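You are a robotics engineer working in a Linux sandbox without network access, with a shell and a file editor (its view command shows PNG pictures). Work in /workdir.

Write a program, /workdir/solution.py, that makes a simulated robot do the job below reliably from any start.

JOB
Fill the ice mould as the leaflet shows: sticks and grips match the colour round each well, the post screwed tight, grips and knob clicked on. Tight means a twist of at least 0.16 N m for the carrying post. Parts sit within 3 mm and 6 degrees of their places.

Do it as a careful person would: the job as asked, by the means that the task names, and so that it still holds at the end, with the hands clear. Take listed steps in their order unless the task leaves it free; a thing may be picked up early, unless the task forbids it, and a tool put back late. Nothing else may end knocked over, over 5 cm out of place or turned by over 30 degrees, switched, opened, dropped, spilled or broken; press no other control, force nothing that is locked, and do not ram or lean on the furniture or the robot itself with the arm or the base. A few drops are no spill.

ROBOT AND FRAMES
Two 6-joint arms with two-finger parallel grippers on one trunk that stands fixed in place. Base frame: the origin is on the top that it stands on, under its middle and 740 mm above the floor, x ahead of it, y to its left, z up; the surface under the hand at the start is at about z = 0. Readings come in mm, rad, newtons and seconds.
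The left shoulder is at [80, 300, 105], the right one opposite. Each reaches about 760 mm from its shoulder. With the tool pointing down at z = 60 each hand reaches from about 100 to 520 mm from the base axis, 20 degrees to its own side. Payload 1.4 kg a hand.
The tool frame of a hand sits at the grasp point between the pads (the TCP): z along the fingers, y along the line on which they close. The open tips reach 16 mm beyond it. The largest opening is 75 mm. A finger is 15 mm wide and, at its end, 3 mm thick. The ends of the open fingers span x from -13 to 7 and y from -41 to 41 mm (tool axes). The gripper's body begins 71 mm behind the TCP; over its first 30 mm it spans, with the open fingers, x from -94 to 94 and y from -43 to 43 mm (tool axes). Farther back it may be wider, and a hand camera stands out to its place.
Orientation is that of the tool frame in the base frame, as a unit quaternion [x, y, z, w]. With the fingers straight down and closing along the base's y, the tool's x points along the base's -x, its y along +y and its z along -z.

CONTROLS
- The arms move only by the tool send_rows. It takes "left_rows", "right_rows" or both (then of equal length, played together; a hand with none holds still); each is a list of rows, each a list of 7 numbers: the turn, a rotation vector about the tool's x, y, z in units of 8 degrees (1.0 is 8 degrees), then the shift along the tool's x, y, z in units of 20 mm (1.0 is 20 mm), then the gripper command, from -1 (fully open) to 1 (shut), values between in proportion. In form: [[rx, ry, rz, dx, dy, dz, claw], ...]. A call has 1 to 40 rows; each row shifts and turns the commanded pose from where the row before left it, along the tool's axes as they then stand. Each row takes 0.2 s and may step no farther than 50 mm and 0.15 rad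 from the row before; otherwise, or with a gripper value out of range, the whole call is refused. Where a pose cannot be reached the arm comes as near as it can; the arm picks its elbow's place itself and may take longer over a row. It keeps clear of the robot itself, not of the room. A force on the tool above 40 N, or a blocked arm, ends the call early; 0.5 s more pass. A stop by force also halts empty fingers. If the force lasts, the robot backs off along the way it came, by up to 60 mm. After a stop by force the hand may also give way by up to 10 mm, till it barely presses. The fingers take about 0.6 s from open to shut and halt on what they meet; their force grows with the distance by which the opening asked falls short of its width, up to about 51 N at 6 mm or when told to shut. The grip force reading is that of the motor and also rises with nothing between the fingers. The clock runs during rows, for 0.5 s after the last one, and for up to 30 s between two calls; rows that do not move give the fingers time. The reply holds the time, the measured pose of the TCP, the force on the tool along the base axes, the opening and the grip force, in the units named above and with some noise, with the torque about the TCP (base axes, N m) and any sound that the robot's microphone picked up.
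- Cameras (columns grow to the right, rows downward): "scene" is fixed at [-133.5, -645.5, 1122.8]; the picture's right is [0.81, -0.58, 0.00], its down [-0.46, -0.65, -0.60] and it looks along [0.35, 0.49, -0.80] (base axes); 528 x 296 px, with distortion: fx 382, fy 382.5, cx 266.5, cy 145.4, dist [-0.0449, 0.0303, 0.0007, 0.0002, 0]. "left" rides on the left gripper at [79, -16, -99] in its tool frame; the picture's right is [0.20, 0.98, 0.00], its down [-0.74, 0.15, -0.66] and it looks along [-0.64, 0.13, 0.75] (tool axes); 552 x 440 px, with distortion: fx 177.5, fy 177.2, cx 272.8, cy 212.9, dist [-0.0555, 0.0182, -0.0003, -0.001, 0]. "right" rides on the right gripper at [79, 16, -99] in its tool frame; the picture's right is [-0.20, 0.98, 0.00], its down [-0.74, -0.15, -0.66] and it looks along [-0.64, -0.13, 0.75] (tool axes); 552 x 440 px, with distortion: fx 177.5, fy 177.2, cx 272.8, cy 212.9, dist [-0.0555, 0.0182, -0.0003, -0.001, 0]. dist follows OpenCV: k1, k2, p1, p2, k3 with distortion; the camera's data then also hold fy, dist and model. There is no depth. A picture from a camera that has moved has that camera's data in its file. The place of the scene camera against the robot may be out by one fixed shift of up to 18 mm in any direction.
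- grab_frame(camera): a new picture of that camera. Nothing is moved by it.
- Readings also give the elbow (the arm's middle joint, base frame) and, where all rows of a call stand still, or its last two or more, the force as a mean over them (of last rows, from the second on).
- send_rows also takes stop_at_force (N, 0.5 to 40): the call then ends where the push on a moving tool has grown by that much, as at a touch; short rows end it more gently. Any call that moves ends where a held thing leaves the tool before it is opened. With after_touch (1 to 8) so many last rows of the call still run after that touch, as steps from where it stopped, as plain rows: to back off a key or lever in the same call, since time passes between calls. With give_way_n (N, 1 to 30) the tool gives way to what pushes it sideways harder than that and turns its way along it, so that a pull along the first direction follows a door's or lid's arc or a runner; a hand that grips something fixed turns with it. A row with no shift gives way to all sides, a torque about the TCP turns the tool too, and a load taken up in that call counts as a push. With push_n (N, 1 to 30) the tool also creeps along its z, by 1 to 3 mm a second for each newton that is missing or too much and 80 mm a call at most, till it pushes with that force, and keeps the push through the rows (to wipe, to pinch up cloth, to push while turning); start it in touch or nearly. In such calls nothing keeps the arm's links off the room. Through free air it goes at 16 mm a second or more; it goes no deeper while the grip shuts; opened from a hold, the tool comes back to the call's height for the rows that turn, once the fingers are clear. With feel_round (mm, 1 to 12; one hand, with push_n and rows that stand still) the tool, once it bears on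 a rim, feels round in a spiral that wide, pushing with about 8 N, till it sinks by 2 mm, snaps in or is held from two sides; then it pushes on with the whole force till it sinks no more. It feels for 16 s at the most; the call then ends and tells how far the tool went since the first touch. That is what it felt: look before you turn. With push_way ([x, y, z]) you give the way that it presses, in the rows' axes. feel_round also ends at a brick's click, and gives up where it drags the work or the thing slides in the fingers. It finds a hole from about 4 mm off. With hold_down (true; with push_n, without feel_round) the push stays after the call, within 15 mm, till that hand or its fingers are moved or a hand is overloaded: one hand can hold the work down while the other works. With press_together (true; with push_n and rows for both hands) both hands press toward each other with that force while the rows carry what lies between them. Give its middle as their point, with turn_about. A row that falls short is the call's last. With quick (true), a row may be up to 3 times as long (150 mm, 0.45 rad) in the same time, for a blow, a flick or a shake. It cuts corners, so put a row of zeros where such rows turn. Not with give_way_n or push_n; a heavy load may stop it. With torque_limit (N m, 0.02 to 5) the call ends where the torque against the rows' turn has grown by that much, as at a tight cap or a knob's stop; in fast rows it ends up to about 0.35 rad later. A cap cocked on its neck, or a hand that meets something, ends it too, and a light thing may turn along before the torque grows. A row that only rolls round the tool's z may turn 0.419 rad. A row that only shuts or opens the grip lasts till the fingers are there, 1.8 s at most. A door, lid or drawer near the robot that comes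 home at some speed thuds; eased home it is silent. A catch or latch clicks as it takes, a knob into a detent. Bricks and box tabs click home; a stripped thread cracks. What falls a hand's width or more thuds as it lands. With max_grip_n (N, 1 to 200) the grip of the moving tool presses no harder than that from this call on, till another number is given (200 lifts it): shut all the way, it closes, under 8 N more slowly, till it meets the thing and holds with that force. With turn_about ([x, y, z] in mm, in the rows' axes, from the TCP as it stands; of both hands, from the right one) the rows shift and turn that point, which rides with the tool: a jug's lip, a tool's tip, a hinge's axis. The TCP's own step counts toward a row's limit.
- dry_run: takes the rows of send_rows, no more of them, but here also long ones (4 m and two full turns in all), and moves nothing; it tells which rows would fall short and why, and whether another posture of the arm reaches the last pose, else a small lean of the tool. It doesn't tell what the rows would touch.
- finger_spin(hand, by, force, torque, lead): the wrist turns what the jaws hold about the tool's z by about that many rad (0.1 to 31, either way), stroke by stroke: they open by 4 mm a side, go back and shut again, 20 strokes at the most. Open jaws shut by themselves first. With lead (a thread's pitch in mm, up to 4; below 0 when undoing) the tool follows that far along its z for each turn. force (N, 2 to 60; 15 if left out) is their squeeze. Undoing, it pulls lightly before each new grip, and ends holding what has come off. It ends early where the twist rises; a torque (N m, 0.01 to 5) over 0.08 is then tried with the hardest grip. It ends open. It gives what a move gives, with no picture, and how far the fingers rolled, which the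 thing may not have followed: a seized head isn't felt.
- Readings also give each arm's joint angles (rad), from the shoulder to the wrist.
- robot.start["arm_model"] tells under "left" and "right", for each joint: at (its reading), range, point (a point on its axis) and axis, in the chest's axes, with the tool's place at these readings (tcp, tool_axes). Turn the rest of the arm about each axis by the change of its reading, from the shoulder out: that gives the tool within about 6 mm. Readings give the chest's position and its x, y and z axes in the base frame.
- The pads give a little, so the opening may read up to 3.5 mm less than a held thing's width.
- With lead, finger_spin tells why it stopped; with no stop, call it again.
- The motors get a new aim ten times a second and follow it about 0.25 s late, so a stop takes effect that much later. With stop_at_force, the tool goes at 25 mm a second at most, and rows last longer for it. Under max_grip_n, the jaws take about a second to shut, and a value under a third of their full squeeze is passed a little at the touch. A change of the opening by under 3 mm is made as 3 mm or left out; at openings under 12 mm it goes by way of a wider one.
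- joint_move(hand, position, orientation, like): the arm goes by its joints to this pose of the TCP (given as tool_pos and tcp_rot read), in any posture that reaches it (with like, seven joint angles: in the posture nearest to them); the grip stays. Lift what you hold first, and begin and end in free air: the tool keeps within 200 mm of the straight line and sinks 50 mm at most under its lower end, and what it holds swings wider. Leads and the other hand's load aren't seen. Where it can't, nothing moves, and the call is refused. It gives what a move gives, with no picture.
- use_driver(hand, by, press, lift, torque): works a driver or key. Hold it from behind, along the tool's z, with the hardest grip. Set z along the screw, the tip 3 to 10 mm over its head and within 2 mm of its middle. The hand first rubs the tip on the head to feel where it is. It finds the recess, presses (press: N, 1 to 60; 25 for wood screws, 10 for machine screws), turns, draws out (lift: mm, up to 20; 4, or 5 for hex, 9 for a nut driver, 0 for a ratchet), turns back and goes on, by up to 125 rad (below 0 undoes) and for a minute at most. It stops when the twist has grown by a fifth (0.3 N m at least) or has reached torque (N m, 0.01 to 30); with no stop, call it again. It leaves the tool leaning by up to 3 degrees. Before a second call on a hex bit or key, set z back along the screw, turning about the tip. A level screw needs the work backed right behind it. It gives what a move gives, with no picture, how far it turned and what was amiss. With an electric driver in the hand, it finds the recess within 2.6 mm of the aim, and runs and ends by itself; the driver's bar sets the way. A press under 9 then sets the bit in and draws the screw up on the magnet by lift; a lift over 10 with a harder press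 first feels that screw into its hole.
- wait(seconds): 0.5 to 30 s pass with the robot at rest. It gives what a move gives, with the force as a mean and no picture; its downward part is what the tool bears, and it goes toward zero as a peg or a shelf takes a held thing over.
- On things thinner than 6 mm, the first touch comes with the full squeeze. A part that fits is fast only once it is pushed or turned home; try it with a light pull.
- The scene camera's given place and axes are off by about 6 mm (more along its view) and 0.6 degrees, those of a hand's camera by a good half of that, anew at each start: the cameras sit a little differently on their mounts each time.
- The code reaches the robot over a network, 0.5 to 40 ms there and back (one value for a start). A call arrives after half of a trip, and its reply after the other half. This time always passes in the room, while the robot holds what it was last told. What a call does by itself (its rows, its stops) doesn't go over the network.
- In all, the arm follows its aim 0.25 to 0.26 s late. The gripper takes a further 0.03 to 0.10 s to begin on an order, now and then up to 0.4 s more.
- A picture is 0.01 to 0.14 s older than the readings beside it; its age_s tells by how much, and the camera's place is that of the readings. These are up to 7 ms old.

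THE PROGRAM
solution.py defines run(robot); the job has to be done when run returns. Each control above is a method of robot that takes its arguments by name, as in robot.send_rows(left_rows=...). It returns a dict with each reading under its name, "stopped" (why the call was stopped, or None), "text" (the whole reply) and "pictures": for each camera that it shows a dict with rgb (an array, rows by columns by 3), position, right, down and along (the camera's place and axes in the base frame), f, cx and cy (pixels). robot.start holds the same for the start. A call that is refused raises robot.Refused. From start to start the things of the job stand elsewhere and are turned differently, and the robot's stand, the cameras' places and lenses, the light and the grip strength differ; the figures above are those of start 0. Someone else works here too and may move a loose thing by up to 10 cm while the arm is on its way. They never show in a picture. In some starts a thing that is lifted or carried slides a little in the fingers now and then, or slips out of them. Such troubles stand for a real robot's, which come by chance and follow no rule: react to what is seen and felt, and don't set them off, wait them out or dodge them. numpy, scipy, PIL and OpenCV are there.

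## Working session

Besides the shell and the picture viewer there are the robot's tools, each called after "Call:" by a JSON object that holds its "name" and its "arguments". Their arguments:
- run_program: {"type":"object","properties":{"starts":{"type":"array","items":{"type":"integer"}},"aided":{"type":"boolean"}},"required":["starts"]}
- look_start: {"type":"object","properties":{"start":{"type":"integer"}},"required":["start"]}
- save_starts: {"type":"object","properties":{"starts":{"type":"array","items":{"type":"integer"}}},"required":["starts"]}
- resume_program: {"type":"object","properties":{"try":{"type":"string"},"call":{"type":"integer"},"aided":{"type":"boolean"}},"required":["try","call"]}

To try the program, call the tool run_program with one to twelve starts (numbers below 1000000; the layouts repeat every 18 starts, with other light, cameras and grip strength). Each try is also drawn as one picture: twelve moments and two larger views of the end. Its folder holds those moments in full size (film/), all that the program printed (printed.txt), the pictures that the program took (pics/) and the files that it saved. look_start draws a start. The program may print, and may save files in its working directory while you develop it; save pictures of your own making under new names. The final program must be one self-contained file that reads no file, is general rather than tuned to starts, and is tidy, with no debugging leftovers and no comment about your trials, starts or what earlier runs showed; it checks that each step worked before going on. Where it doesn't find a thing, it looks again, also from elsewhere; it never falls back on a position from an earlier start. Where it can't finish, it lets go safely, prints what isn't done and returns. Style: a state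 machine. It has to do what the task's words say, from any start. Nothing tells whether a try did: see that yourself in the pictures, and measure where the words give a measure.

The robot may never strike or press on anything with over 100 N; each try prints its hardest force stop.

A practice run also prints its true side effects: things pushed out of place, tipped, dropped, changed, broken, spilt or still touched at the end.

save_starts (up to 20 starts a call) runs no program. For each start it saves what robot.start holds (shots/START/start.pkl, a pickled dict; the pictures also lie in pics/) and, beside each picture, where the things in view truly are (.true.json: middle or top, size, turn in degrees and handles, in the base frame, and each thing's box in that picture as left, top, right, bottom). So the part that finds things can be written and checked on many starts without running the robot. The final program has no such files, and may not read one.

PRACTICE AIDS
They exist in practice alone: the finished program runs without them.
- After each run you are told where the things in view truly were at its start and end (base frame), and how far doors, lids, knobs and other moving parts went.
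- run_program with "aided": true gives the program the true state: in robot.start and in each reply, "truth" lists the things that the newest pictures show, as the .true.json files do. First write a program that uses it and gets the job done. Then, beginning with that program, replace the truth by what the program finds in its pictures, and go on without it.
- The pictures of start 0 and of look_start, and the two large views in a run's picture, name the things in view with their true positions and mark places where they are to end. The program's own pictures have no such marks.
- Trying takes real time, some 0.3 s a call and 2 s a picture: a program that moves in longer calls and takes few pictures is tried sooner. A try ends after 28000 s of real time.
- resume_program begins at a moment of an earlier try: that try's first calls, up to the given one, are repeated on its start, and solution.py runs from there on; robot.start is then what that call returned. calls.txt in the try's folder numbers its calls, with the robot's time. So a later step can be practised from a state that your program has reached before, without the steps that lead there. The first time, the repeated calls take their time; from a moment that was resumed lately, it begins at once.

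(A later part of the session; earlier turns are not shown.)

```bash
cd /workdir && cat src/t_task.py
```

```text
# ---------------------------------------------------------------- the job

SIGHTINGS = 8             # pictures of the block that calibrate an arm
CLUTCH_GRIP = 12          # N: slips on the post before its thread can come to harm
TIGHT_TWIST = 0.25        # N m beyond the joints' friction; 0.16 are asked for
CLICK_FORCES = (20, 26, 32)
NUDGES = [np.zeros(3), np.zeros(3), *(1.5 * level(np.arange(4) * np.pi / 2))]
MOST_TROUBLES = 25


class State(Enum):
    START = auto()
    CHOOSE = auto()
    CALIBRATE = auto()
    LINK = auto()
    LOCATE = auto()
    SURVEY = auto()
    PICK = auto()
    CARRY = auto()
    ALIGN = auto()
    LOWER = auto()
    CLICK = auto()
    RELEASE = auto()
    CHECK = auto()
    SET_DOWN = auto()
    STAND = auto()
    SCREW = auto()
    RECOVER = auto()
    FINISH = auto()


class Job:
    """The state machine: each state is a method that gives the next state."""

    def __init__(self, robot):
        self.robot, self.table, self.random = robot, Table(), np.random.default_rng(0)
        self.arms = {side: Arm(robot, side) for side in SIDE}
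        self.arm, self.blocks, self.linked, self.tight = self.arms["left"], {}, False, False
        self.move, self.heading, self.frame, self.spot, self.attempts, self.regrip = NO_MOVE, 0.0, None, None, 0, False
        self.block_lost, self.lost_at, self.searches = False, None, 0
        self.troubles, self.unchecked, self.unclicked = 0, None, []

    def run(self, state=State.START):
        while state:
            try:
                state = getattr(self, state.name.lower())()
            except (Trouble, self.robot.Refused) as trouble:
                print("%s: %s" % (state.name, trouble))
                self.troubles += 1
                state = State.RECOVER if self.troubles < MOST_TROUBLES else State.FINISH

    # ---- helpers

    def travel(self, goal):
        """Moves the working arm round all obstacles to a pose or to joint positions."""
        arm = self.arm
        arm.resync()
        goal = arm.line(goal, goal)[-1] if isinstance(goal, Pose) else goal
        arm.follow(arm.paced(route(arm, goal, self.table.obstacles(arm), self.random)))

    def use(self, side):
        """Parks the working arm if the other one is to work."""
        if side != self.arm.side:
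            self.travel(PARKED[self.arm.side])
            self.arm = self.arms[side]
        return self.arm

    def look_round(self, foci, spread, earlier):
        self.travel(viewpoint(self.arm, foci, spread, earlier, self.table.obstacles(self.arm), self.random))
        return self.arm.look()

    def sight_load(self, view, settle=False):
        arm = self.arm
        if not arm.holds():
            raise Trouble("the %s has left the fingers" % arm.load)
        arm.load = fit_load(view, arm.pose(), arm.load, self.table.solids(), settle, knocked=self.attempts > 0)

    def sight(self, load_too=True):
        """Finds the block, and the held part, in a new picture."""
        arm, table = self.arm, self.table
        view, solids = arm.look(), table.solids()
        if arm.load:
            if load_too:
                self.sight_load(view)
            solids.append(arm.load.moved(arm.pose()))
        self.frame = fit_rings(view, table.block, solids, 3.0, 0.008)
        if self.frame is None:
            self.block_lost = True
            raise Trouble("the block isn't where it was")
        table.block = Block.at(self.frame)
        return view

    def aim(self, height):
        """The tool pose that holds the load at this height over its site."""
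        foot = self.frame(in_block(self.move.site, height) + NUDGES[self.attempts % len(NUDGES)])
        return upright(self.arm.load, foot, self.heading)

    def load_offset(self):
        """Where the load's foot is against its site, at the height of the block's top."""
        return self.frame.inverse()(self.arm.pose()(self.arm.load.foot)) - in_block(self.move.site, 0)

    def try_again(self, why):
        """Lifts the load for another attempt; after several it is put down and taken anew."""
        load, self.attempts = self.arm.load, self.attempts + 1
        if not self.arm.rise(HANDLING[load.kind].entry + 14 - self.load_offset()[2]):
            return State.RELEASE
        if self.attempts % len(NUDGES) == 0:
            self.regrip = True
            raise Trouble("the %s %s" % (load, why))
        return State.ALIGN

    def swing(self, load, foot, heading, free=True):
        """Turns the hand about the upright through a point, to a heading."""
        headings = np.linspace(self.heading, heading, int(abs(heading - self.heading) / 0.13) + 2)[1:]
        path = [self.arm.joints(upright(load, foot, heading)) for heading in headings]
        if min(map(joint_room, path)) < 0:
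            raise Trouble("the %s arm can't turn so far" % self.arm.side)
        self.arm.follow(path, free)
        self.heading = heading

    # ---- states

    def start(self):
        for side, arm in self.arms.items():
            arm.move(Pose(arm.pose().p + 40 * UP, attitude(0.0, 0.25)), Pose([340, 310 * SIDE[side], 200], attitude(0.0, 0.43)),
                     *([PARKED[side]] if arm is not self.arm else []), free=False)
        return State.CHOOSE

    def choose(self):
        table = self.table
        if self.block_lost:
            return State.LOCATE
        if self.unchecked:
            return State.CHECK
        if self.arm.load:
            return State.CARRY if self.arm.holds_well() and not self.regrip else State.SET_DOWN
        for side in SIDE:
            if side not in self.blocks:
                self.use(side)
                return State.CALIBRATE
            if len(self.blocks) == 2 and not self.linked:
                return State.LINK
            if any(TRAY_SIDE[kind] == side for kind, _ in table.missing()) and (self.linked or self.searches < 2):
                return State.SURVEY
        if POST in table.filled and not self.tight:
            return State.SCREW
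        if not table.next_sites():
            return State.FINISH
        self.move, self.attempts, self.regrip = next_move(table, self.arms, (0.38, 0.24, 0.52)[self.troubles % 3]), 0, False
        self.use(self.move.side)
        return State.PICK

    def calibrate(self):
        """Looks at the block from many poses, which shows how the arm and its camera truly stand."""
        arm, table, s = self.arm, self.table, SIDE[self.arm.side]
        self.travel(Pose([290, 150 * s - 50, 190], attitude(-0.8 * s, 0.35)))
        views, sightings, tour = [arm.first_view], [], []
        for _ in range(3 * SIGHTINGS):
            view = arm.look()
            views.append(view)
            frame = fit_rings(view, table.block, [], 10, 0.04, (10, 7, 4, 2.5, 2)) if sightings else None
            if frame is None:
                frame, sightings, tour = table.find_block(view), [], []
            if frame is None:
                self.travel(viewpoint(arm, [[330, -30, 0]], 150, views[1:], table.obstacles(arm), self.random))
                continue
            table.votes += ring_colours(view, frame, [])
            sightings.append((view, frame.inverse() @ view.pose))
            fingers = fit_fingers(views, arm.given_mount)
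            table.block, misfit = arm.calibrate(sightings, fingers)
            while misfit > 1.5 and len(sightings) > 2:   # the block has been moved since the first of them
                del sightings[0]
                table.block, misfit = arm.calibrate(sightings, fingers)
            if len(sightings) == SIGHTINGS:
                self.blocks[arm.side] = table.block
                return State.CHOOSE
            tour = tour or calibration_poses(arm, table.block, [view.q for view, _ in sightings], SIGHTINGS - len(sightings),
                                             table.obstacles(arm), self.random)
            self.travel(tour.pop(0))
        raise Trouble("the block can't be found")

    def link(self):
        """Shifts the right arm's frame onto the left one's, so that both see the block in one place."""
        left, right = self.blocks["left"], self.blocks["right"]
        if norm(left.centre - right.centre) > 30:
            self.use("left")
            self.locate()
            left = self.table.block
        self.arms["right"].base = left.frame() @ right.frame().inverse() @ self.arms["right"].base
        self.table.block, self.linked = left, True
        return State.CHOOSE

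    def locate(self):
        """Finds the block after it has been moved."""
        table, views = self.table, []
        for count in range(5):
            views.append(self.look_round([table.block.centre], 70 + 20 * count, views))
            frame = table.find_block(views[-1])
            if frame is not None:
                table.block, self.block_lost = Block.at(frame), False
                return State.CHOOSE
        raise Trouble("the block can't be found")

    def survey(self):
        """Looks for the missing parts: where one was lost, else on their tray's side and then on the other side."""
        table, views = self.table, []
        side = min(TRAY_SIDE[kind] for kind, _ in table.missing())
        kinds = [kind for kind in TRAY_SIDE if TRAY_SIDE[kind] == side]
        lost = self.lost_at is not None
        if lost:
            side, foci, spread = self.arm.side, [self.lost_at], 80
        else:
            side = OTHER[side] if self.linked and self.searches % 3 == 2 else side
            foci, spread = [table.block.centre + [-10, 260 * SIDE[side], 0]], 120
        self.lost_at, self.searches = None, self.searches + 1
        self.use(side)
        for count in range(5):
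            views.append(self.look_round(foci, spread, views))
            table.review(views[-1], table.loose)
            if count:
                table.search(views, kinds)
                if not any(kind in kinds for kind, _ in table.missing()):
                    self.searches = 0
                    return State.CHOOSE
                found = [part.foot for part in table.loose if part.kind in kinds]
                foci, spread = (found, 60) if found and count < 3 and not lost else (foci, 1.3 * spread)
        raise Trouble("not found: " + ", ".join(str(Part(kind, colour, UP)) for kind, colour in table.missing() if kind in kinds))

    def pick(self):
        arm, table, part, grasp = self.arm, self.table, self.move.part, self.move.grasp
        arm.opening = HANDLING[part.kind].opening
        self.travel(grasp.shifted(HOVER * UP))
        view = arm.look()
        fit = table.seek(view, part)
        gone = table.review(view, [other for other in table.loose if 0 < norm(other.foot - part.foot) < 150])
        if fit.agreed < 0.45:
            table.loose.remove(part)
            gone.append(part)
        if gone:
            self.lost_at = gone[-1].foot
            raise Trouble("the %s isn't where it was" % gone[-1])
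        if norm(fit.part.foot - part.foot) > 9:
            part.foot = fit.part.foot
            raise Trouble("the %s stands a little aside" % part)
        for _ in range(3):
            grasp, part.foot = grasp.shifted(fit.part.foot - part.foot), fit.part.foot
            arm.move(grasp.shifted(18 * UP), grasp)
            if abs(grasp.inverse()(arm.pose()(PAD))[1]) > 4.5:
                raise Trouble("the fingers don't get round the %s" % part)
            close = table.refit(arm.look(), part, 2.0, (5, 3, 2))
            fit = close if close.agreed > 0.45 else fit
            if norm((arm.pose()(PAD) - grasp(PAD) - (fit.part.foot - part.foot)) * [0.8, 0.8, 1]) < 3.2:
                break
        table.take(part)
        arm.jaws(0)
        height, load = HANDLING[part.kind].grasp, fit.part.moved(arm.pose().inverse())
        if abs(arm.gap - load.width(height)) > 5:
            self.lost_at = part.foot
            raise Trouble("the fingers missed the %s" % part)
        load.foot[1] -= (load.foot + height * load.axis)[1]   # the jaws centre it
        arm.load, arm.sounds, self.spot = load, "", part.foot
        if not (arm.rise(HOVER) and arm.holds_well()):
            raise Trouble("the %s doesn't come up with the hand" % part)
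        self.sight_load(arm.look(), settle=True)
        return State.CARRY

    def carry(self):
        arm, table, site = self.arm, self.table, self.move.site
        _, self.heading = placing_stance(table, arm, arm.load, site, self.move.spot)
        if site is None or self.heading is None:
            return State.SET_DOWN
        self.travel(upright(arm.load, table.block.frame()(in_block(site, HANDLING[site.kind].entry + 20)), self.heading))
        return State.ALIGN

    def align(self):
        """Brings the load's foot just over its site, by eye."""
        arm = self.arm
        for count in range(7):
            before = arm.load
            self.sight()
            if norm(arm.load.foot - before.foot) > 4:
                raise Trouble("the %s has slid in the fingers" % arm.load)
            goal = self.aim(HANDLING[arm.load.kind].entry + 6)
            if count and norm((arm.pose()(arm.load.foot) - goal(arm.load.foot))[:2]) < 1.2 + 0.09 * count ** 2:
                return State.LOWER
            arm.arrive(goal, arm.load.foot)
        raise Trouble("the %s can't be brought over its place" % arm.load)

    def lower(self):
        """Lowers the load gently past the rim that it has to clear, and on; where it catches it is rocked."""
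        arm, kind = self.arm, self.arm.load.kind
        for step, (height, limit) in enumerate(HANDLING[kind].steps):
            pose = self.aim(height)
            arm.move(pose, speed=5 + 4 * step, finish=4, free=False)
            for rocked in (False, True):
                if step == 0:
                    self.sight(load_too=kind not in HIDDEN)
                offset = self.load_offset()
                if offset[2] < limit and norm(offset[:2]) < 7:
                    break
                if rocked or norm(offset[:2]) > 7:
                    return self.try_again("doesn't go into place")
                arm.rock(pose, pose(arm.load.foot) + (offset[2] - height) * UP, self.heading)
        return State.CLICK if kind in CLICKING else State.RELEASE

    def click(self):
        """Pushes the load home, harder and harder till it is heard to snap."""
        arm, q, pushed = self.arm, self.arm.at(), 0
        with suppress(Trouble):   # a hard push may count as a blocked arm
            for force in CLICK_FORCES:
                arm.press(q, np.linspace(pushed, force, int((force - pushed) / 6) + 2)[1:])
                pushed = force
                if arm.heard_click() or norm(arm.force) > 31:
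                    break
        arm.press(q, [pushed / 2, 0])
        if not arm.heard_click():
            if self.attempts < 4:
                return self.try_again("doesn't click")
            self.unclicked.append(self.move.site)
        return State.RELEASE

    def release(self):
        arm, opening = self.arm, HANDLING[self.move.site.kind].opening
        arm.load, self.unchecked = None, self.move.site
        self.table.filled.append(self.move.site)
        arm.jaws(opening)
        if arm.gap < opening - 5:   # the fingers are caught in what is underneath and would take it along
            arm.jaws(0)
            arm.rise(12)
            arm.jaws(opening)
        arm.rise(HOVER + 5)
        return State.CHECK

    def check(self):
        """Makes sure by eye that the last part is in its place, from elsewhere if it doesn't show."""
        table, site, views = self.table, self.unchecked, []
        while True:
            views.append(self.sight())
            part = table.seated(site).moved(self.frame)
            others = [other for other in table.solids() if norm((other.foot - part.foot)[:2]) > 5]
            fit = Fit(views[-1], part, standing(1.5, 3.0), others, HIDDEN.get(site.kind, -1))
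            absent = fit.shown > 0.3 and fit.agreed < (0.25 if site.kind in HIDDEN else 0.45)
            if fit.shown > 0.3 and not absent or len(views) == 3:
                break
            self.travel(viewpoint(self.arm, [part.foot], 50, views, table.obstacles(self.arm), self.random))
        self.unchecked = None
        if absent:
            table.filled.remove(site)
            self.lost_at = part.foot
            raise Trouble("the %s isn't in its place" % part)
        return State.CHOOSE

    def set_down(self):
        """Brings the load over a free spot, to be taken again from there."""
        arm, table, load = self.arm, self.table, self.arm.load
        spots = [self.move.spot] if self.move.site is None else table.free_spots() or [self.spot]
        (_, heading), self.spot = max(((placing_stance(table, arm, load, None, spot), spot) for spot in spots),
                                      key=lambda choice: choice[0][0])
        if heading is None:
            raise Trouble("there is no place to put the %s down" % load)
        self.travel(upright(load, self.spot + 30 * UP, heading))
        self.sight_load(arm.look())
        arm.move(upright(arm.load, self.spot + 10 * UP, heading), speed=12)
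        return State.STAND

    def stand(self):
        """Lowers the load till it is felt to stand, and lets go of it."""
        arm, load, start = self.arm, self.arm.load, self.arm.pose()
        for depth in np.arange(5, (start(load.foot) - self.spot)[2] + 20, 5):
            arm.move(start.shifted(-depth * UP), speed=6, finish=5, free=False)
            if arm.pose().p[2] - start.p[2] + depth > 3.5:
                break
        self.table.loose.append(Part(load.kind, load.colour, [*arm.pose()(load.foot)[:2], self.spot[2]]))
        arm.load = None
        arm.jaws(HANDLING[load.kind].opening)
        arm.rise(HOVER + 5)
        return State.CHOOSE

    def screw(self):
        """Runs the post down stroke by stroke with a grip that slips when it is home, then tightens it."""
        table, opening = self.table, HANDLING["post"].opening
        post = Part("post", None, table.block.centre + 2 * UP)
        sweeps = {side: widest_sweep(arm, post, table.obstacles(arm, site=POST)) for side, arm in self.arms.items()}
        side = max(sweeps, key=lambda side: sweeps[side][0] * (1.15 if side == self.arm.side else 1))
        sweep, load, headings = sweeps[side]
        if not sweep:
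            raise Trouble("no arm can turn the post")
        arm, middle = self.use(side), np.mean(headings)
        arm.opening, self.heading = opening, middle
        self.travel(upright(load, post.foot + (HOVER + 5) * UP, middle))
        self.sight()
        foot = self.frame(2 * UP)
        arm.move(upright(load, foot + 30 * UP, middle), upright(load, foot, middle))
        self.swing(load, foot, middle - 0.2)
        friction, turned = arm.torque[2], 0.0
        while not self.tight:
            if turned > 50:
                raise Trouble("the post doesn't get tight")
            arm.resync()
            self.swing(load, foot, headings[0])
            arm.jaws(0, CLUTCH_GRIP)
            if abs(arm.gap - post.width(HANDLING["post"].grasp)) > 6:
                self.unchecked = POST
                raise Trouble("the fingers missed the post")
            self.swing(load, foot - 4 * UP, headings[-1], free=False)
            turned, home = turned + sweep, arm.torque[2] - friction > 0.1
            arm.jaws(opening)
            if home or turned > 32:
                self.tight = self.tighten(load, foot, middle)
        self.swing(load, foot, middle)
        arm.rise(HOVER + 5)
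        return State.CHOOSE

    def tighten(self, load, foot, middle):
        """Turns the post on in small steps with the full grip; tells whether the twist has come up."""
        arm = self.arm
        self.swing(load, foot, middle + 0.35)
        self.swing(load, foot, middle + 0.2)
        friction, twist = arm.torque[2], 0.0
        arm.jaws(0)
        while twist < TIGHT_TWIST and self.heading > middle - 0.25:
            self.swing(load, foot - 5 * UP, self.heading - 0.03, free=False)
            twist = arm.torque[2] - friction
        arm.jaws(HANDLING["post"].opening)
        return twist >= TIGHT_TWIST

    def recover(self):
        """Gets the hand free and up after any trouble."""
        arm = self.arm
        if arm.load and not arm.holds():
            self.lost_at, arm.load = arm.pose().p, None
        if not arm.load:
            if arm.opening == 0 and arm.gap > 2:
                arm.jaws(min(arm.gap + 8, FULL_GAP))
            arm.rise(45)
            arm.jaws(max(arm.opening, 40))
            return State.CHOOSE
        over_spot = norm((arm.pose()(arm.load.foot) - self.spot)[:2]) < 8
        if over_spot and not arm.holds_well():   # it has slipped on the way up, and is put straight back
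            return State.STAND
        if not (arm.rise(20) and arm.rise(25)):
            return State.STAND if over_spot or self.move.site is None else State.RELEASE
        self.sight_load(arm.look())
        return State.CHOOSE

    def finish(self):
        """Lets go of everything, takes the hands away, and tells what isn't done."""
        for step in (self.let_go, lambda: self.travel(PARKED[self.arm.side])):
            try:
                step()
            except (Trouble, self.robot.Refused) as trouble:
                print("FINISH: %s" % trouble)
        undone = ["the %s isn't on" % self.table.seated(site) for site in SITES if site not in self.table.filled]
        undone += ["the %s wasn't heard to click" % self.table.seated(site) for site in self.unclicked]
        undone += [] if self.tight else ["the post isn't tight"]
        print("Not done: " + "; ".join(undone) if undone else "The mould is filled.")

    def let_go(self):
        if self.recover() is State.CHOOSE and self.arm.load:
            self.set_down()
        if self.arm.load:
            self.stand()


def run(robot):
    Job(robot).run()
```

```bash
cd /workdir && cat src/g_table.py src/f_plan.py
```

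```text
# ---------------------------------------------------------------- what is where

Site = namedtuple("Site", "kind well")   # the well is None for the block's middle
POST = Site("post", None)
SITES = [POST, *(Site(kind, k) for kind in ("tube", "stick", "grip") for k in range(6)), Site("knob", None)]
TRAY_SIDE = {"post": "right", "tube": "left", "stick": "left", "grip": "right", "knob": "right"}
PARKED = {side: Pose([210, 470 * s, 220], attitude(0.85 * s, 0.3)) for side, s in SIDE.items()}


def in_block(site, height):
    """A point on a site's axis, in the block's frame."""
    return height * UP + (0 if site.well is None else WELL_CIRCLE * level(site.well * np.pi / 3))


class Table:
    """What is known of the things on the table."""

    def __init__(self):
        self.block, self.votes = None, np.zeros((6, 3))
        self.loose, self.vacated, self.seen, self.filled = [], [], [], []

    def colour(self, site):
        return COLOURS[self.votes[site.well].argmax()] if site.kind in ("stick", "grip") else None

    def seated(self, site):
        """The part that belongs on a site, in the block's frame."""
        return Part(site.kind, self.colour(site), in_block(site, HANDLING[site.kind].seat))

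    def solids(self, without=None):
        return [*(part for part in self.loose if part is not without),
                *(self.seated(site).moved(self.block.frame()) for site in self.filled)]

    def next_sites(self):
        """The empty sites of the first step that isn't finished."""
        empty = [site for site in SITES if site not in self.filled]
        return [site for site in empty if site.kind == empty[0].kind]

    def missing(self, load=None):
        """How many parts of each kind and colour are needed but not found."""
        needed = Counter((site.kind, self.colour(site)) for site in SITES if site not in self.filled)
        return needed - Counter((part.kind, part.colour) for part in [*self.loose, load] if part)

    def obstacles(self, arm, without=None, site=None):
        """All that an arm has to keep clear of; with a site, apart from what lies right under the fingers there."""
        other = -SIDE[arm.side]
        unseen = max([TRAY_TOP + SHAPES[kind][-1][2] for kind, _ in self.missing(arm.load)], default=0)
        cylinders = [[*arm.foot[:2], 60, 115], [*arm.foot[:2], 38, 180], [60, 300 * other, 70, 500], [210, 470 * other, 140, 500],
                     [0, 0, 60, 600], wall(np.zeros(2), np.pi, 600)]   # the robot itself and its camera's pole
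        if self.block is None:
            return Obstacles([*cylinders, wall(np.zeros(2), 0.0, unseen)])
        centre = self.block.centre
        spread = np.array([centre + BLOCK_RADIUS * level(heading) for heading in (0.0, np.pi / 2, -np.pi / 2)]
                          + [foot + [15, 0, 0] for foot in self.seen])
        low, high = spread.min(0), spread.max(0)
        cylinders += [wall(high + 25, 0.0, 60), wall(high + 60, 0.0, 600)]
        cylinders += [wall(high + 70, np.pi / 2, 100), wall(low - 70, -np.pi / 2, 100)]
        cylinders += [wall(centre + 125 * level(heading), heading, unseen) for heading in np.pi / 2 * np.arange(1, 4)]
        cylinders += [[*centre[:2], BLOCK_RADIUS + 1, BLOCK_TOP - (12 if site else 0)], [*centre[:2], 5, BLOCK_TOP + 15]]
        for part in self.solids(without):
            if not site or norm((part.foot - self.block.frame()(in_block(site, 0)))[:2]) > 5:
                cylinders += part.cylinders()
        return Obstacles(cylinders)

    def find_block(self, view):
        """The block's frame from a search of the whole picture, with the wells numbered as before; or None."""
        seated = [self.seated(site) for site in self.filled]
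        frame = find_block(view, seated, self.block.turn if self.block else 0.0)
        if frame is None:
            return None
        votes = ring_colours(view, frame, [part.moved(frame) for part in seated])
        steps = max((0, 1, -1), key=lambda k: (np.roll(votes, -k, 0) * self.votes).sum())
        return frame @ Pose(np.zeros(3), rot_z(steps * np.pi / 3))

    def refit(self, view, part, aside=4.0, reaches=(7, 5, 3, 2), start=0.0):
        return Fit(view, part.shifted(start), standing(aside, 1.0), self.solids(part), COLLAR.get(part.kind, -1), reaches)

    def seek(self, view, part):
        """The part's fit at its known place, or else a good one close by."""
        fit = self.refit(view, part)
        if fit.agreed < 0.5 and fit.shown > 0.4:
            starts = np.vstack([10 * k * level(np.arange(6 * k) * np.pi / (3 * k)) for k in (1, 2)])
            near = max((self.refit(view, part, start=start) for start in starts), key=lambda fit: fit.agreed * (fit.shown > 0.5))
            fit = near if near.shown > 0.5 and near.agreed > 0.68 else fit
        return fit

    def review(self, view, parts):
        """Corrects the places of parts that the picture shows well; forgets those that are gone, and gives them."""
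        gone = []
        for part in (part for part in parts if steep(view, part.foot)):
            fit = self.seek(view, part)
            if fit.shown > 0.7 and fit.agreed < 0.3:
                gone.append(part)
            elif fit.shown > 0.7 and fit.agreed > 0.68 and norm(fit.part.foot - part.foot) > 6:
                part.foot = fit.part.foot
        self.loose = [part for part in self.loose if part not in gone]
        return gone

    def search(self, views, kinds):
        for (kind, colour), count in sorted(self.missing().items(), key=lambda item: item[0][1] is None):
            if kind in kinds:
                found = search_parts(views, kind, colour, count, self.solids(), self.block)
                self.loose += found
                self.seen += [part.foot for part in found]

    def take(self, part):
        self.loose.remove(part)
        if part.kind not in COLLAR:
            self.vacated.append(part.foot)

    def free_spots(self):
        """Flat places: on the trays where something has stood, or on the block while that is bare."""
        if not self.filled:
            return list(self.block.frame()(25 * level(np.pi / 6 + np.arange(6) * np.pi / 3)))
        return [spot for spot in self.vacated if all(norm((spot - part.foot)[:2]) > part.radius + 28 for part in self.loose)]


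# ---------------------------------------------------------------- choosing the next move

# A part is taken by an arm with the tool at a pose, and brought to a site or else stood on a spot of a tray.
Move = namedtuple("Move", "merit side part grasp site spot", defaults=(None,) * 5)
NO_MOVE = Move(-np.inf)
GOOD_MOVE, FAIR_MOVE = 11.0, 0.0
LEANS = np.arange(-0.32, 0.85, 0.07)


def placing_stance(table, arm, load, site, spot):
    if site is None:
        return best_stance(arm, load, spot, HOVER, table.obstacles(arm))
    handling, clicking = HANDLING[site.kind], site.kind in CLICKING
    lowest = handling.seat - 2 if clicking else handling.steps[-1][0]
    return best_stance(arm, load, table.block.frame()(in_block(site, lowest)), max(handling.entry + 20 - lowest, HOVER),
                       table.obstacles(arm, site=site), clicking)


def best_move(table, arm, parts, site, spot, liked_lean):
    """The best way for one arm to bring one of the parts to a site or spot; nearer parts are tried first."""
    best, placing = NO_MOVE, {}
    for part in sorted(parts, key=lambda part: norm(part.foot - arm.foot)):
        obstacles = table.obstacles(arm, without=part)
        for lean in sorted(LEANS, key=lambda lean: abs(lean - liked_lean)):
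            load, cost = held(part, lean), 8 * abs(lean - liked_lean)
            if best.merit > BEST_STANCE - 2 - cost:
                break
            if lean not in placing:
                placing[lean] = placing_stance(table, arm, load, site, spot)[0]
            if placing[lean] - cost > best.merit:
                merit, heading = best_stance(arm, load, part.foot, HOVER, obstacles)
                if min(merit, placing[lean]) - cost > best.merit:
                    best = Move(min(merit, placing[lean]) - cost, arm.side, part, upright(load, part.foot, heading), site, spot)
        if best.merit >= min(GOOD_MOVE, max(placing.values()) - 3):
            break
    return best


def next_move(table, arms, liked_lean):
    """Fills the farthest empty site first; where no arm reaches both part and site, one hands it on to the other."""
    sites = table.next_sites()
    near = arms[TRAY_SIDE[sites[0].kind]]
    far = arms[OTHER[near.side]]
    site = max(sites, key=lambda site: norm(table.block.frame()(in_block(site, 0)) - near.foot))
    parts = [part for part in table.loose if (part.kind, part.colour) == (site.kind, table.colour(site))]
    best = best_move(table, near, parts, site, None, liked_lean)
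    if best.merit < GOOD_MOVE - 4:
        best = max(best, best_move(table, far, parts, site, None, liked_lean), key=lambda move: move.merit)
    if best.merit >= FAIR_MOVE:
        return best
    for giver, taker in ((near, near), (near, far), (far, near)):
        for spot in sorted(table.free_spots(), key=lambda spot: max(norm(spot - giver.foot), norm(spot - taker.foot)))[:3]:
            if best_move(table, taker, [Part(site.kind, table.colour(site), spot)], site, None, liked_lean).merit > FAIR_MOVE + 2:
                relay = best_move(table, giver, parts, None, spot, liked_lean)
                if relay.merit > FAIR_MOVE:
                    return relay
    if best.side is None:
        raise Trouble("no arm can bring the %s to its place" % table.seated(site))
    return best


# ---------------------------------------------------------------- keeping clear

TRANSIT_MARGINS = ((22.0, 60), (17.0, 120), (12.0, 200), (8.0, 300))   # each with the number of waypoints to be tried


class Obstacles:
    """Upright cylinders (x, y, radius, top) on the table."""

    def __init__(self, cylinders):
        self.cylinders = np.array(cylinders, float)

    def clearance(self, points):
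        low, high = points.min(0), points.max(0)
        x, y, radius, top = self.cylinders.T
        reach = radius + 30
        x, y, radius, top = self.cylinders[(x > low[0] - reach) & (x < high[0] + reach) & (y > low[1] - reach)
                                           & (y < high[1] + reach) & (top > low[2] - 30)].T
        aside, above = np.sqrt((points[:, :1] - x) ** 2 + (points[:, 1:2] - y) ** 2) - radius, points[:, 2:] - top
        apart = np.where((aside > 0) & (above > 0), np.sqrt(aside ** 2 + above ** 2), np.maximum(aside, above))
        return min(apart.min(initial=30.0), low[2] - TRAY_TOP)


def wall(point, heading, top):
    """A cylinder so wide that it fills all that lies beyond a point."""
    return [*(point[:2] + 1e5 * level(heading)[:2]), 1e5, top]


def route(arm, goal, obstacles, random):
    """Corners of a short joint path to the goal along which the hand and its load keep clear."""
    shape, ends = arm.shape(), np.array([arm.at(), goal])
    end_poses = [arm.pose(q) for q in ends]
    end_room = [obstacles.clearance(pose(shape)) for pose in end_poses]
    scale = np.array([400.0, 400, 350, 220, 200, 130])
    raised = [arm.joints(pose.shifted(lift * UP)) for pose in end_poses for lift in (20, 45, 75, 110)]
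    raised += [arm.joints(end_poses[0].toward(end_poses[1], share).shifted(lift * UP))
               for share in (0.25, 0.5, 0.75) for lift in (0, 45, 100)]

    def free(q):
        pose = arm.pose(q)
        near_ends = [room - 1.5 + margin / 160 * max(norm(pose.p - end.p) - 25, 0) for room, end in zip(end_room, end_poses)]
        return obstacles.clearance(pose(shape)) >= min(margin, *near_ends)

    def open_between(a, b):
        count = int(norm((b - a) * scale) / 9) + 1
        return all(free(a + (b - a) * ((k * 0.618 + 0.5) % 1)) for k in range(count + count // 2))

    for margin, count in TRANSIT_MARGINS:
        if open_between(*ends):
            return [goal]
        nodes = [*ends, *(q for q in raised if joint_room(q) > 0.05 and free(q))]
        for _ in range(30 * count):
            if len(nodes) == count:
                break
            q = ends[0] + np.clip(random.uniform(-0.3, 1.3), 0, 1) * (ends[1] - ends[0])
            q = nodes[random.integers(len(nodes))] if random.random() < 0.3 else q
            q = q + random.normal(size=6) * random.uniform(10, 50 + count / 5) / scale
            if joint_room(q) > 0.07 and free(q):
                nodes.append(q)
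        nodes, checked = np.array(nodes), set()
        cost = norm((nodes[:, None] - nodes) * scale) ** (1.0 + count / 600) + 40   # in a maze, short hops do better
        for _ in range(3 * count):
            length, before = dijkstra(cost, indices=0, return_predecessors=True)
            if length[1] >= 1e9:
                break
            path = [1]
            while path[-1]:
                path.append(before[path[-1]])
            for a, b in zip(path, path[1:]):
                if (a, b) not in checked and not open_between(nodes[a], nodes[b]):
                    cost[a, b] = cost[b, a] = 1e9
                    break
                checked.add((a, b))
            else:
                return list(nodes[path[-2::-1]])
    raise Trouble("no clear way for the %s arm" % arm.side)


# ---------------------------------------------------------------- choosing poses

BEST_STANCE = 19.0


def upright(load, foot, heading):
    """The tool pose that stands its load upright on a point."""
    across = unit(np.array([0.0, 1.0, 0.0]) - load.axis[1] * load.axis)
    R = rot_z(heading) @ np.array([np.cross(across, load.axis), across, load.axis])
    return Pose(foot - R @ load.foot, R)


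def held(part, lean):
    """The part in the frame of a tool that has taken it with this lean."""
    axis = attitude(0.0, lean).T @ UP
    return Part(part.kind, part.colour, PAD - HANDLING[part.kind].grasp * axis, axis)


def best_stance(arm, load, foot, rise, obstacles, pressing=False):
    """The merit of the best heading at which the hand can stand a load on a point from above, and that heading."""
    hand, best = hand_points(arm.side, HANDLING[load.kind].opening), (-np.inf, None)
    for turn in sorted(np.arange(-2.3, 2.31, 0.115), key=abs):
        if best[0] >= BEST_STANCE - 1.2 * abs(turn):
            break
        heading = arm.bearing(foot) + turn
        pose = upright(load, foot, heading)
        q = arm.joints(pose)
        if joint_room(q) < 0.035:
            continue
        lead = arm.lead(q, -30.0) if pressing else np.zeros(6)
        room = min(joint_room(q), joint_room(q + lead), joint_room(arm.joints(pose.shifted(rise * UP))))
        merit = 24 * min(room, 0.25) + 150 * min(room - 0.09, 0) - 1.2 * abs(turn) - 10 * norm(lead[3:])
        if room >= 0.035 and merit + 13 > best[0]:
            clearance = obstacles.clearance(pose(hand))
            merit += min(clearance, 13) + 2 * min(clearance - 6, 0)
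            if clearance > 1.5 and merit > best[0] and arm.allows(pose):
                best = (merit, heading)
    return best


def widest_sweep(arm, post, obstacles):
    """How the arm can turn the post farthest in one stroke: the angle, the post in the tool's frame, the headings."""
    hand, best = hand_points(arm.side, HANDLING["post"].opening), (0.0, None, None)
    for lean in np.arange(0.1, 0.9, 0.07):
        load, run = held(post, lean), []
        for heading in arm.bearing(post.foot) + np.arange(2.4, -2.5, -0.1):
            pose = upright(load, post.foot, heading)
            fits = joint_room(arm.joints(pose)) > 0.08 and obstacles.clearance(pose(hand)) > 12
            run = run + [heading] if fits else []
            if len(run) > 5 and run[0] - run[-1] > best[0] + 0.05:
                if joint_room(arm.joints(upright(load, post.foot + (HOVER + 5) * UP, np.mean(run)))) > 0.07:
                    best = (run[0] - run[-1], load, run)
    return best


def viewpoint(arm, foci, spread, earlier, obstacles, random):
    """Joint positions from which the camera shows most of the table round some points, apart from the earlier views."""
    x, y = np.meshgrid(np.arange(110, 540, 30.0), np.arange(-600, 560, 30.0))
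    cells, foci = np.stack([x, y, np.full_like(x, TRAY_TOP)], -1).reshape(-1, 3), np.array(foci)
    wanted = np.exp(-(norm((cells[:, None] - foci)[..., :2]).min(1) / spread) ** 2 / 2)
    for view in earlier:
        wanted *= 1 - 0.8 * shown_well(view, cells, view.pose)
    shape, best = arm.shape(), (0.0, None)
    for _ in range(400):
        place = random.uniform([130, foci[:, 1].min() - 1.5 * spread, 110], [440, foci[:, 1].max() + 1.5 * spread, 250])
        pose = Pose(place, attitude(arm.bearing(place) + random.uniform(-1.0, 1.0), random.uniform(0.0, 0.5)))
        q, camera = arm.joints(pose), pose @ arm.mount
        if joint_room(q) < 0.12:
            continue
        gain = wanted @ shown_well(arm.view, cells, camera) / (1 + 0.08 * norm(q - arm.at()))
        gain *= np.prod([1 - np.exp(-(norm(camera.p - view.pose.p) / 60) ** 2) for view in earlier])
        if gain > best[0] and obstacles.clearance(pose(shape)) > 26:
            best = (gain, q)
    if best[1] is None:
        raise Trouble("the %s arm has no place to look from" % arm.side)
    return best[1]


def shown_well(view, cells, camera):
    """From 0 to 1, how well a camera at this pose shows things that stand on the cells."""
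    toward = camera.p - cells
    aside = 14 * unit(np.cross(UP, toward))
    inside = [view.sees(view.pixels(cells + height * UP + s * aside, camera)) for height in (10, 55, 105) for s in (1, -1)]
    return np.mean(inside, 0) ** 3 * (toward[:, 2] > 0.66 * norm(toward)) * np.minimum(240 / norm(toward), 1)


def calibration_poses(arm, block, done, count, obstacles, random):
    """Joint positions, as unlike each other and the done ones as can be, from which the rings are in view."""
    shape, found = arm.shape(), []
    rings = np.vstack([block.well(np.arange(6)) + aside for aside in 22 * level(np.arange(4) * np.pi / 2)])
    for _ in range(6000):
        pose = Pose(block.centre + random.uniform([-130, -130, 50], [70, 130, 170]),
                    attitude(arm.bearing(block.centre) + random.uniform(-1.1, 1.1), random.uniform(0, 0.65)))
        camera = pose @ arm.mount
        toward = camera.p - block.centre
        if norm(toward) > 260 or toward[2] < 0.6 * norm(toward) or joint_room(arm.joints(pose)) < 0.1:
            continue
        if arm.view.sees(arm.view.pixels(rings, camera)).mean() > 0.9 and obstacles.clearance(pose(shape)) > 26:
            found.append(arm.joints(pose))
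        if len(found) == 200:
            break
    if len(found) < count:
        raise Trouble("the %s arm can't get the block in view" % arm.side)
    found, chosen = np.array(found), [arm.at(), *done]
    for _ in range(count):
        chosen.append(found[norm((found[:, None] - np.array(chosen)) * [1, 2, 2, 1.5, 1.5, 0.7]).min(1).argmax()])
    chosen, tour = chosen[-count:], [arm.at()]
    while chosen:
        tour.append(chosen.pop(int(np.argmin([norm(q - tour[-1]) for q in chosen]))))
    return tour[1:]
```

```bash
cd /workdir && cat src/z_dev.py mk.sh ed.py && cat src/d_hand.py && ls runs | tail -30
```

```text
# ---- dev only
import pickle as _pickle, time as _time, io as _io, glob as _glob, sys as _sys
np.set_printoptions(precision=2,suppress=True,linewidth=200)
_CFG=dict(stop=None,resume=None,patch=None)
class _P(_pickle.Pickler):
    def persistent_id(s,o):
        if isinstance(o,_Rec): return ('robot',)
        if isinstance(o,type) and globals().get(o.__name__) is o and o.__name__ in('Job','Arm','Table','Pose','Part','Block','Site','Move','View','State','Lying'): return ('cls',o.__name__)
        if isinstance(o,np.ndarray) and o.ndim==3 and o.size>1e5: return ('none',)
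        if isinstance(o,np.ndarray) and o.ndim==2 and o.size>1e5: return ('mask',np.packbits(o>.5).tobytes(),o.shape)
class _U(_pickle.Unpickler):
    robot=None
    def persistent_load(s,i):
        if i[0]=='mask': return np.unpackbits(np.frombuffer(i[1],np.uint8))[:i[2][0]*i[2][1]].reshape(i[2]).astype(np.float32)
        return s.robot if i[0]=='robot' else None if i[0]=='none' else globals()[i[1]]
def _dumps(o): b=_io.BytesIO();_P(b).dump(o);return b.getvalue()
def _loads(b,robot=None): u=_U(_io.BytesIO(b));u.robot=robot;return u.load()
class _Rec:
    def __init__(s,robot):
        s._r=robot;s.start=robot.start;s.Refused=robot.Refused;s.f=open('rec.pkl','wb');s.n=0;s.dt=[];_pickle.dump(('start',{},robot.start),s.f);s.truth=robot.start.get('truth');s.t=0;s.last=None
    def note(s,tag,**kw): _pickle.dump(('note',tag,dict(kw,n=s.n)),s.f);s.f.flush()
    def __getattr__(s,name):
        fn=getattr(s._r,name)
        def call(**kw):
            t=_time.time();r=fn(**kw);s.dt.append((name,_time.time()-t,r.get('time')));s.n+=1;_pickle.dump((name,kw,r),s.f);s.f.flush();s.t=r.get('time') or s.t
            if r.get('truth'): s.truth=r['truth']
            ex=[l for l in r.get('text','').split('\n') if l and not l.startswith(('left_','right_','chest','time','taken')) and 'joints allow' not in l]
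            if name!='dry_run' and (ex or r.get('stopped')): print('   #%d %s:'%(s.n,name),r.get('stopped'),ex)
            return r
        return call
def _true(job,kind,near):
    """things of a kind near a point, in my block frame (z from the table)"""
    T=job.robot.truth or [];b=[t for t in T if 'block' in t['name']]
    if b: job.robot.tb=b[0]
    b=job.robot.__dict__.get('tb')
    if not b or job.table.block is None: return None
    B=job.table.block;tb=Block(*b['centre'][:2],B.turn+wrap(np.radians(b['yaw']+120)-B.turn,np.pi/3));G=B.frame()@tb.frame().inverse()
    L=[(G(np.array([*t['centre'][:2],t['foot_top_z'][0]],float)),t['tilt'],t['name']) for t in T if kind in t['name']]
    return min(L,key=lambda l:norm(l[0]-near)) if L else None
def _instrument():
    if 'Job' not in globals(): return
    look=Arm.look
    def _look(s):
        v=look(s);s.robot.note('look',data=_dumps(dict(side=s.side,pose=v.pose,tool=s.pose(),mount=s.mount,load=s.load,q=s.q,play=s.play,gap=s.gap)));return v
    Arm.look=_look
    follow=Arm.follow
    def _follow(s,path,free=True):
        follow(s,path,free);g=s.pose(path[-1]);p=s.pose()
        if not free or norm(p.p-g.p)>4: print('      #%d follow%s err'%(s.robot.n,'' if free else '*'),p.p-g.p,'rot %.0f'%(1000*norm(rotvec(p.R@g.R.T))),'F',s.force,'T',s.torque,'gap',s.gap)
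    Arm.follow=_follow
    rock=Arm.rock
    def _rock(s,*a): print('      ROCK',s.load.kind);rock(s,*a)
    Arm.rock=_rock
    press=Arm.press
    def _press(s,q,f): press(s,q,f);print('      #%d press'%s.robot.n,f[-1],s.pose().p-s.pose(q).p,'F',s.force,'T',s.torque,s.sounds)
    Arm.press=_press
    jaws=Arm.jaws
    def _jaws(s,*a): p=s.pose().p;jaws(s,*a);print('      #%d jaws'%s.robot.n,a,'gap',s.gap,'moved',s.pose().p-p,'F',s.force,'T',s.torque)
    Arm.jaws=_jaws
    cal=Arm.calibrate
    def _cal(s,si,f):
        r=cal(s,si,f);print('      cal',len(si),'misfit %.2f'%r[1],r[0].centre,'%.1f'%np.degrees(r[0].turn),s.offsets*1000,s.base(s.foot)[2].round(1));return r
    Arm.calibrate=_cal
    init=Fit.__init__
    def _init(s,view,part,*a,**k):
        init(s,view,part,*a,**k);fr=_sys._getframe(1);who=fr.f_code.co_name
        while who in('refit','seek'): fr=fr.f_back;who=fr.f_code.co_name
        if who in('pick','check') or who=='review' and s.agreed<.5 and s.shown>.5: print('      fit[%s] %s shown %.2f agreed %.2f moved'%(who,part,s.shown,s.agreed),s.part.foot-part.foot)
    Fit.__init__=_init
    global fit_load
    fl=fit_load
    def fit_load(v,tool,load,so,settle,knocked):
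        r=fl(v,tool,load,so,settle,knocked);d=r.foot-load.foot
        if norm(d)>0: print('      load moved along %.1f across %.1f y %.1f pivot %.1f'%(d@load.axis,d@np.cross([0,1,0],load.axis),d[1],np.degrees(np.cross(load.axis,r.axis)[1])))
        return r
    sight=Job.sight
    def _sight(s,**k):
        b=s.table.block;v=sight(s,**k);t=''
        if s.arm.load and s.move.site:
            f=s.arm.pose()(s.arm.load.foot);tr=_true(s,s.arm.load.kind,f);t='offset %s'%s.load_offset()+(' true-seen %s tilt %s'%(tr[0]-f,tr[1]) if tr else '')
        print('      #%d sight dblock'%s.robot.n,s.frame.p-b.centre,'tilt',(1000*s.frame.R[:2,2]).round(),t);return v
    Job.sight=_sight
    def wrapstate(st):
        fn=getattr(Job,st.name.lower())
        def f(s,*a):
            r=s.robot
            if _sys._getframe(1).f_code.co_name=='run':
                r.note('state',state=st.name,job=_dumps(s));m=s.move;x=''
                if st is State.PICK: x='%s %s at %s -> %s merit %.0f lean %.0f'%(m.side,m.part,m.part.foot,m.site or m.spot,m.merit,np.degrees(np.arccos(-m.grasp.R[2,2])))
                if st is not State.CHOOSE: print('#%d t=%.0f %s'%(r.n,r.t,st.name),x)
                if _CFG['stop'] and _CFG['stop'](s,st): return None
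            o=fn(s,*a)
            if st is State.SURVEY:
                for p in s.table.loose: print('     ',p,p.foot)
            if st is State.PICK: print('      load',s.arm.load.foot,s.arm.load.axis)
            if st is State.CHECK:
                p=s.table.seated(s.move.site or POST).moved(s.frame);tr=_true(s,p.kind,p.foot)
                if tr: print('      TRUE',tr[2],tr[0]-p.foot,'z',tr[0][2],'tilt',tr[1])
            return o
        setattr(Job,st.name.lower(),f)
    for st in State: wrapstate(st)
def _resumed(rec):
    name,n=_CFG['resume'];f=open(sorted(_glob.glob('/workdir/runs/%s*/rec.pkl'%name))[0],'rb');got=None
    while True:
        try: x=_pickle.load(f)
        except Exception: break
        if x[:2]==('note','state') and x[2]['n']==n and got is None: got=x[2]
    job=_loads(got['job'],rec);rec.n=n;st=State[got['state']]
    if _CFG['patch']: st=_CFG['patch'](job) or st
    job.run(st)
_run=globals().get('run')
def run(robot):
    import traceback
    t=_time.time();rec=_Rec(robot);out=_sys.stdout;_sys.stdout=open('log.txt','w',buffering=1);_instrument()
    try: _resumed(rec) if _CFG['resume'] else _run(rec)
    except Exception: traceback.print_exc(file=_sys.stdout)
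    finally:
        _sys.stdout=out;L=open('log.txt').read().split('\n');print('\n'.join([l[:150] for l in L if re.match(r'[A-Z_]+: |Not done|The mould|\w*Error',l)][-12:]))
        print('real %.0f s, cpu %.0f s, %d calls, sim %.0f s'%(_time.time()-t,_time.process_time(),rec.n,rec.t))
#!/bin/bash
# mk.sh final | dev ['python appended, e.g. _CFG["stop"]=...']
cd /workdir
cat src/[a-s]_*.py > lib.py
case "$1" in
 final) cat lib.py src/t_task.py > solution.py;;
 dev) cat lib.py src/t_task.py src/z_dev.py > solution.py; echo "$2" >> solution.py;;
 *) cat lib.py "$@" src/z_dev.py > solution.py;;
esac
cat lib.py src/t_task.py src/z_dev.py > whole.py
python3 -m py_compile solution.py
def sub(f,a,b,n=1):
    import glob
    f=glob.glob('/workdir/src/%s_*.py'%f)[0]
    s=open(f).read();assert s.count(a)>=1,(f,a);open(f,'w').write(s.replace(a,b,n))
def between(f,a,b,new):
    import glob
    f=glob.glob('/workdir/src/%s_*.py'%f)[0]
    s=open(f).read();i=s.index(a);j=s.index(b,i+1) if b else len(s);open(f,'w').write(s[:i]+new+s[j:])

# ---------------------------------------------------------------- the hand's own shape (tool frame)

FULL_GAP = 75.0
PAD = np.array([-1.0, 0.0, 10.0])


def finger_corners(gap, sign):
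    """Corners of a finger and of the slide that carries it."""
    finger = [[7, 0, 16], [7, 2.5, 16], [-6, 0, 16], [7, 0, -58], [7, 24, -50], [-72, 0, -58], [-72, 4, -58], [-50, 0, -35]]
    slide = [[x, y, z] for x in (8, -80) for y in (-40, 26) for z in (-57, -72)]
    return [(np.array(corners, float) + [0, gap / 2, 0]) * [1, sign, 1] for corners in (finger, slide)]


def hand_mask(view, mount):
    """Zero where the hand covers the picture."""
    free = np.ones(view.rgb.shape[:2], np.uint8)
    body = np.array([[x, y, z] for x in (10, -90) for y in (-46, 46) for z in (-70, -170)], float)
    for corners in [*finger_corners(view.gap, 1), *finger_corners(view.gap, -1), body]:
        cv2.fillConvexPoly(free, cv2.convexHull(np.round(view.pixels(corners, mount)).astype(np.int32)), 0)
    return cv2.erode(free, np.ones((5, 5)), borderValue=0).astype(np.float32)


def fit_fingers(views, mount):
    """The camera's place on the hand (shift, turn) from the fingers' outlines, and its information matrix."""
    lines = [((6.8, 18.8, -40), (6.8, 7.8, -13.8), 1, 14), ((6.8, 6.5, -9.1), (6.8, 2.8, 11.5), 1, 10),
             ((-49.5, 1.9, -35), (-13.6, -0.5, 4.4), -1, 18), ((6, 1.4, 16), (6, 1.6, 16), 0, 1)]
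    points, tangents, outward = [], [], []
    for sign in (1, -1):
        for start, end, side, count in lines:
            line = (np.linspace(start, end, count) + [0, FULL_GAP / 2, 0]) * [1, sign, 1]
            points += list(line)
            tangents += [unit(np.subtract(end, start) * [1, sign, 1])] * count
            outward += [[0, side * sign, side == 0]] * count
    points, tangents, outward = np.array(points), np.array(tangents), np.array(outward, float)
    grey = np.mean([view.rgb.mean(2) for view in views], 0)
    view, total, prior = views[0], np.zeros(6), np.diag(1 / np.array([4, 4, 4, 0.004, 0.004, 0.004]))
    for reach in (12, 9, 6, 4, 3, 2):
        at, normals = view.across(points, tangents, outward, remount(mount, total))
        offsets, steps = view.profiles(grey, at, normals, reach)
        errors, height = peaks(offsets, -steps)
        slopes = np.stack([((view.pixels(points, remount(mount, total + 1e-4 * e)) - at) * normals).sum(1) / 1e-4
                           for e in np.eye(6)], 1)
        step, information = robust_step(slopes, errors, (height > 15) / 0.6 ** 2, prior, -total, reach / 3)
        total += step
    return total, information


def remount(mount, error):
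    return Pose(mount.p + error[:3], rot(error[3:]) @ mount.R)


@lru_cache
def hand_points(side, gap):
    """Points all over the hand's surface, camera included."""
    points = []
    for sign in (1, -1):
        for z in np.linspace(16, -58, 11):
            thick, back = np.interp(z, [-58, -50, -12, 16], [24, 23, 7, 2.5]), max(-6 - 0.88 * (16 - z), -75)
            points += [[7 + u * (back - 7), sign * (gap / 2 + thick * (1 - u) + 2.5 * u), z]
                       for u in np.linspace(0, 1, int((7 - back) / 10) + 2)]
            points += [[x, sign * gap / 2, z] for x in (7, back)]
        points += [[x, sign * y, -58] for x in np.linspace(-80, 7, 8) for y in (0, gap / 4, gap / 2, gap / 2 + 24)]
    points += [[x, y, z] for x in np.linspace(-90, 10, 9) for y in np.linspace(-43, 43, 7) for z in (-71, -86, -101)
               if z == -71 or x in (-90, 10) or abs(y) == 43]
    points += [[-44 + 33 * np.cos(a), 33 * np.sin(a), z] for z in range(-115, -200, -20) for a in np.arange(12) * np.pi / 6]
    points += [[x, -SIDE[side] * 0.19 * x + y, -112] for x in np.linspace(15, 80, 6) for y in (-9, 9)]
    around = unit(np.array([d for d in np.ndindex(3, 3, 3) if d != (1, 1, 1)]) - 1.0)
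    return np.vstack([points, [93, -SIDE[side] * 18, -110] + 19 * around])

022_start46
022_start48
022_start49
022_start50
022_start51
022_start53
023_start100
023_start101
023_start102
023_start103
023_start104
023_start105
023_start106
023_start107
023_start108
023_start109
023_start110
023_start111
024_start112
024_start113
024_start114
024_start115
024_start116
024_start117
024_start118
024_start119
024_start120
024_start121
024_start122
024_start44
```

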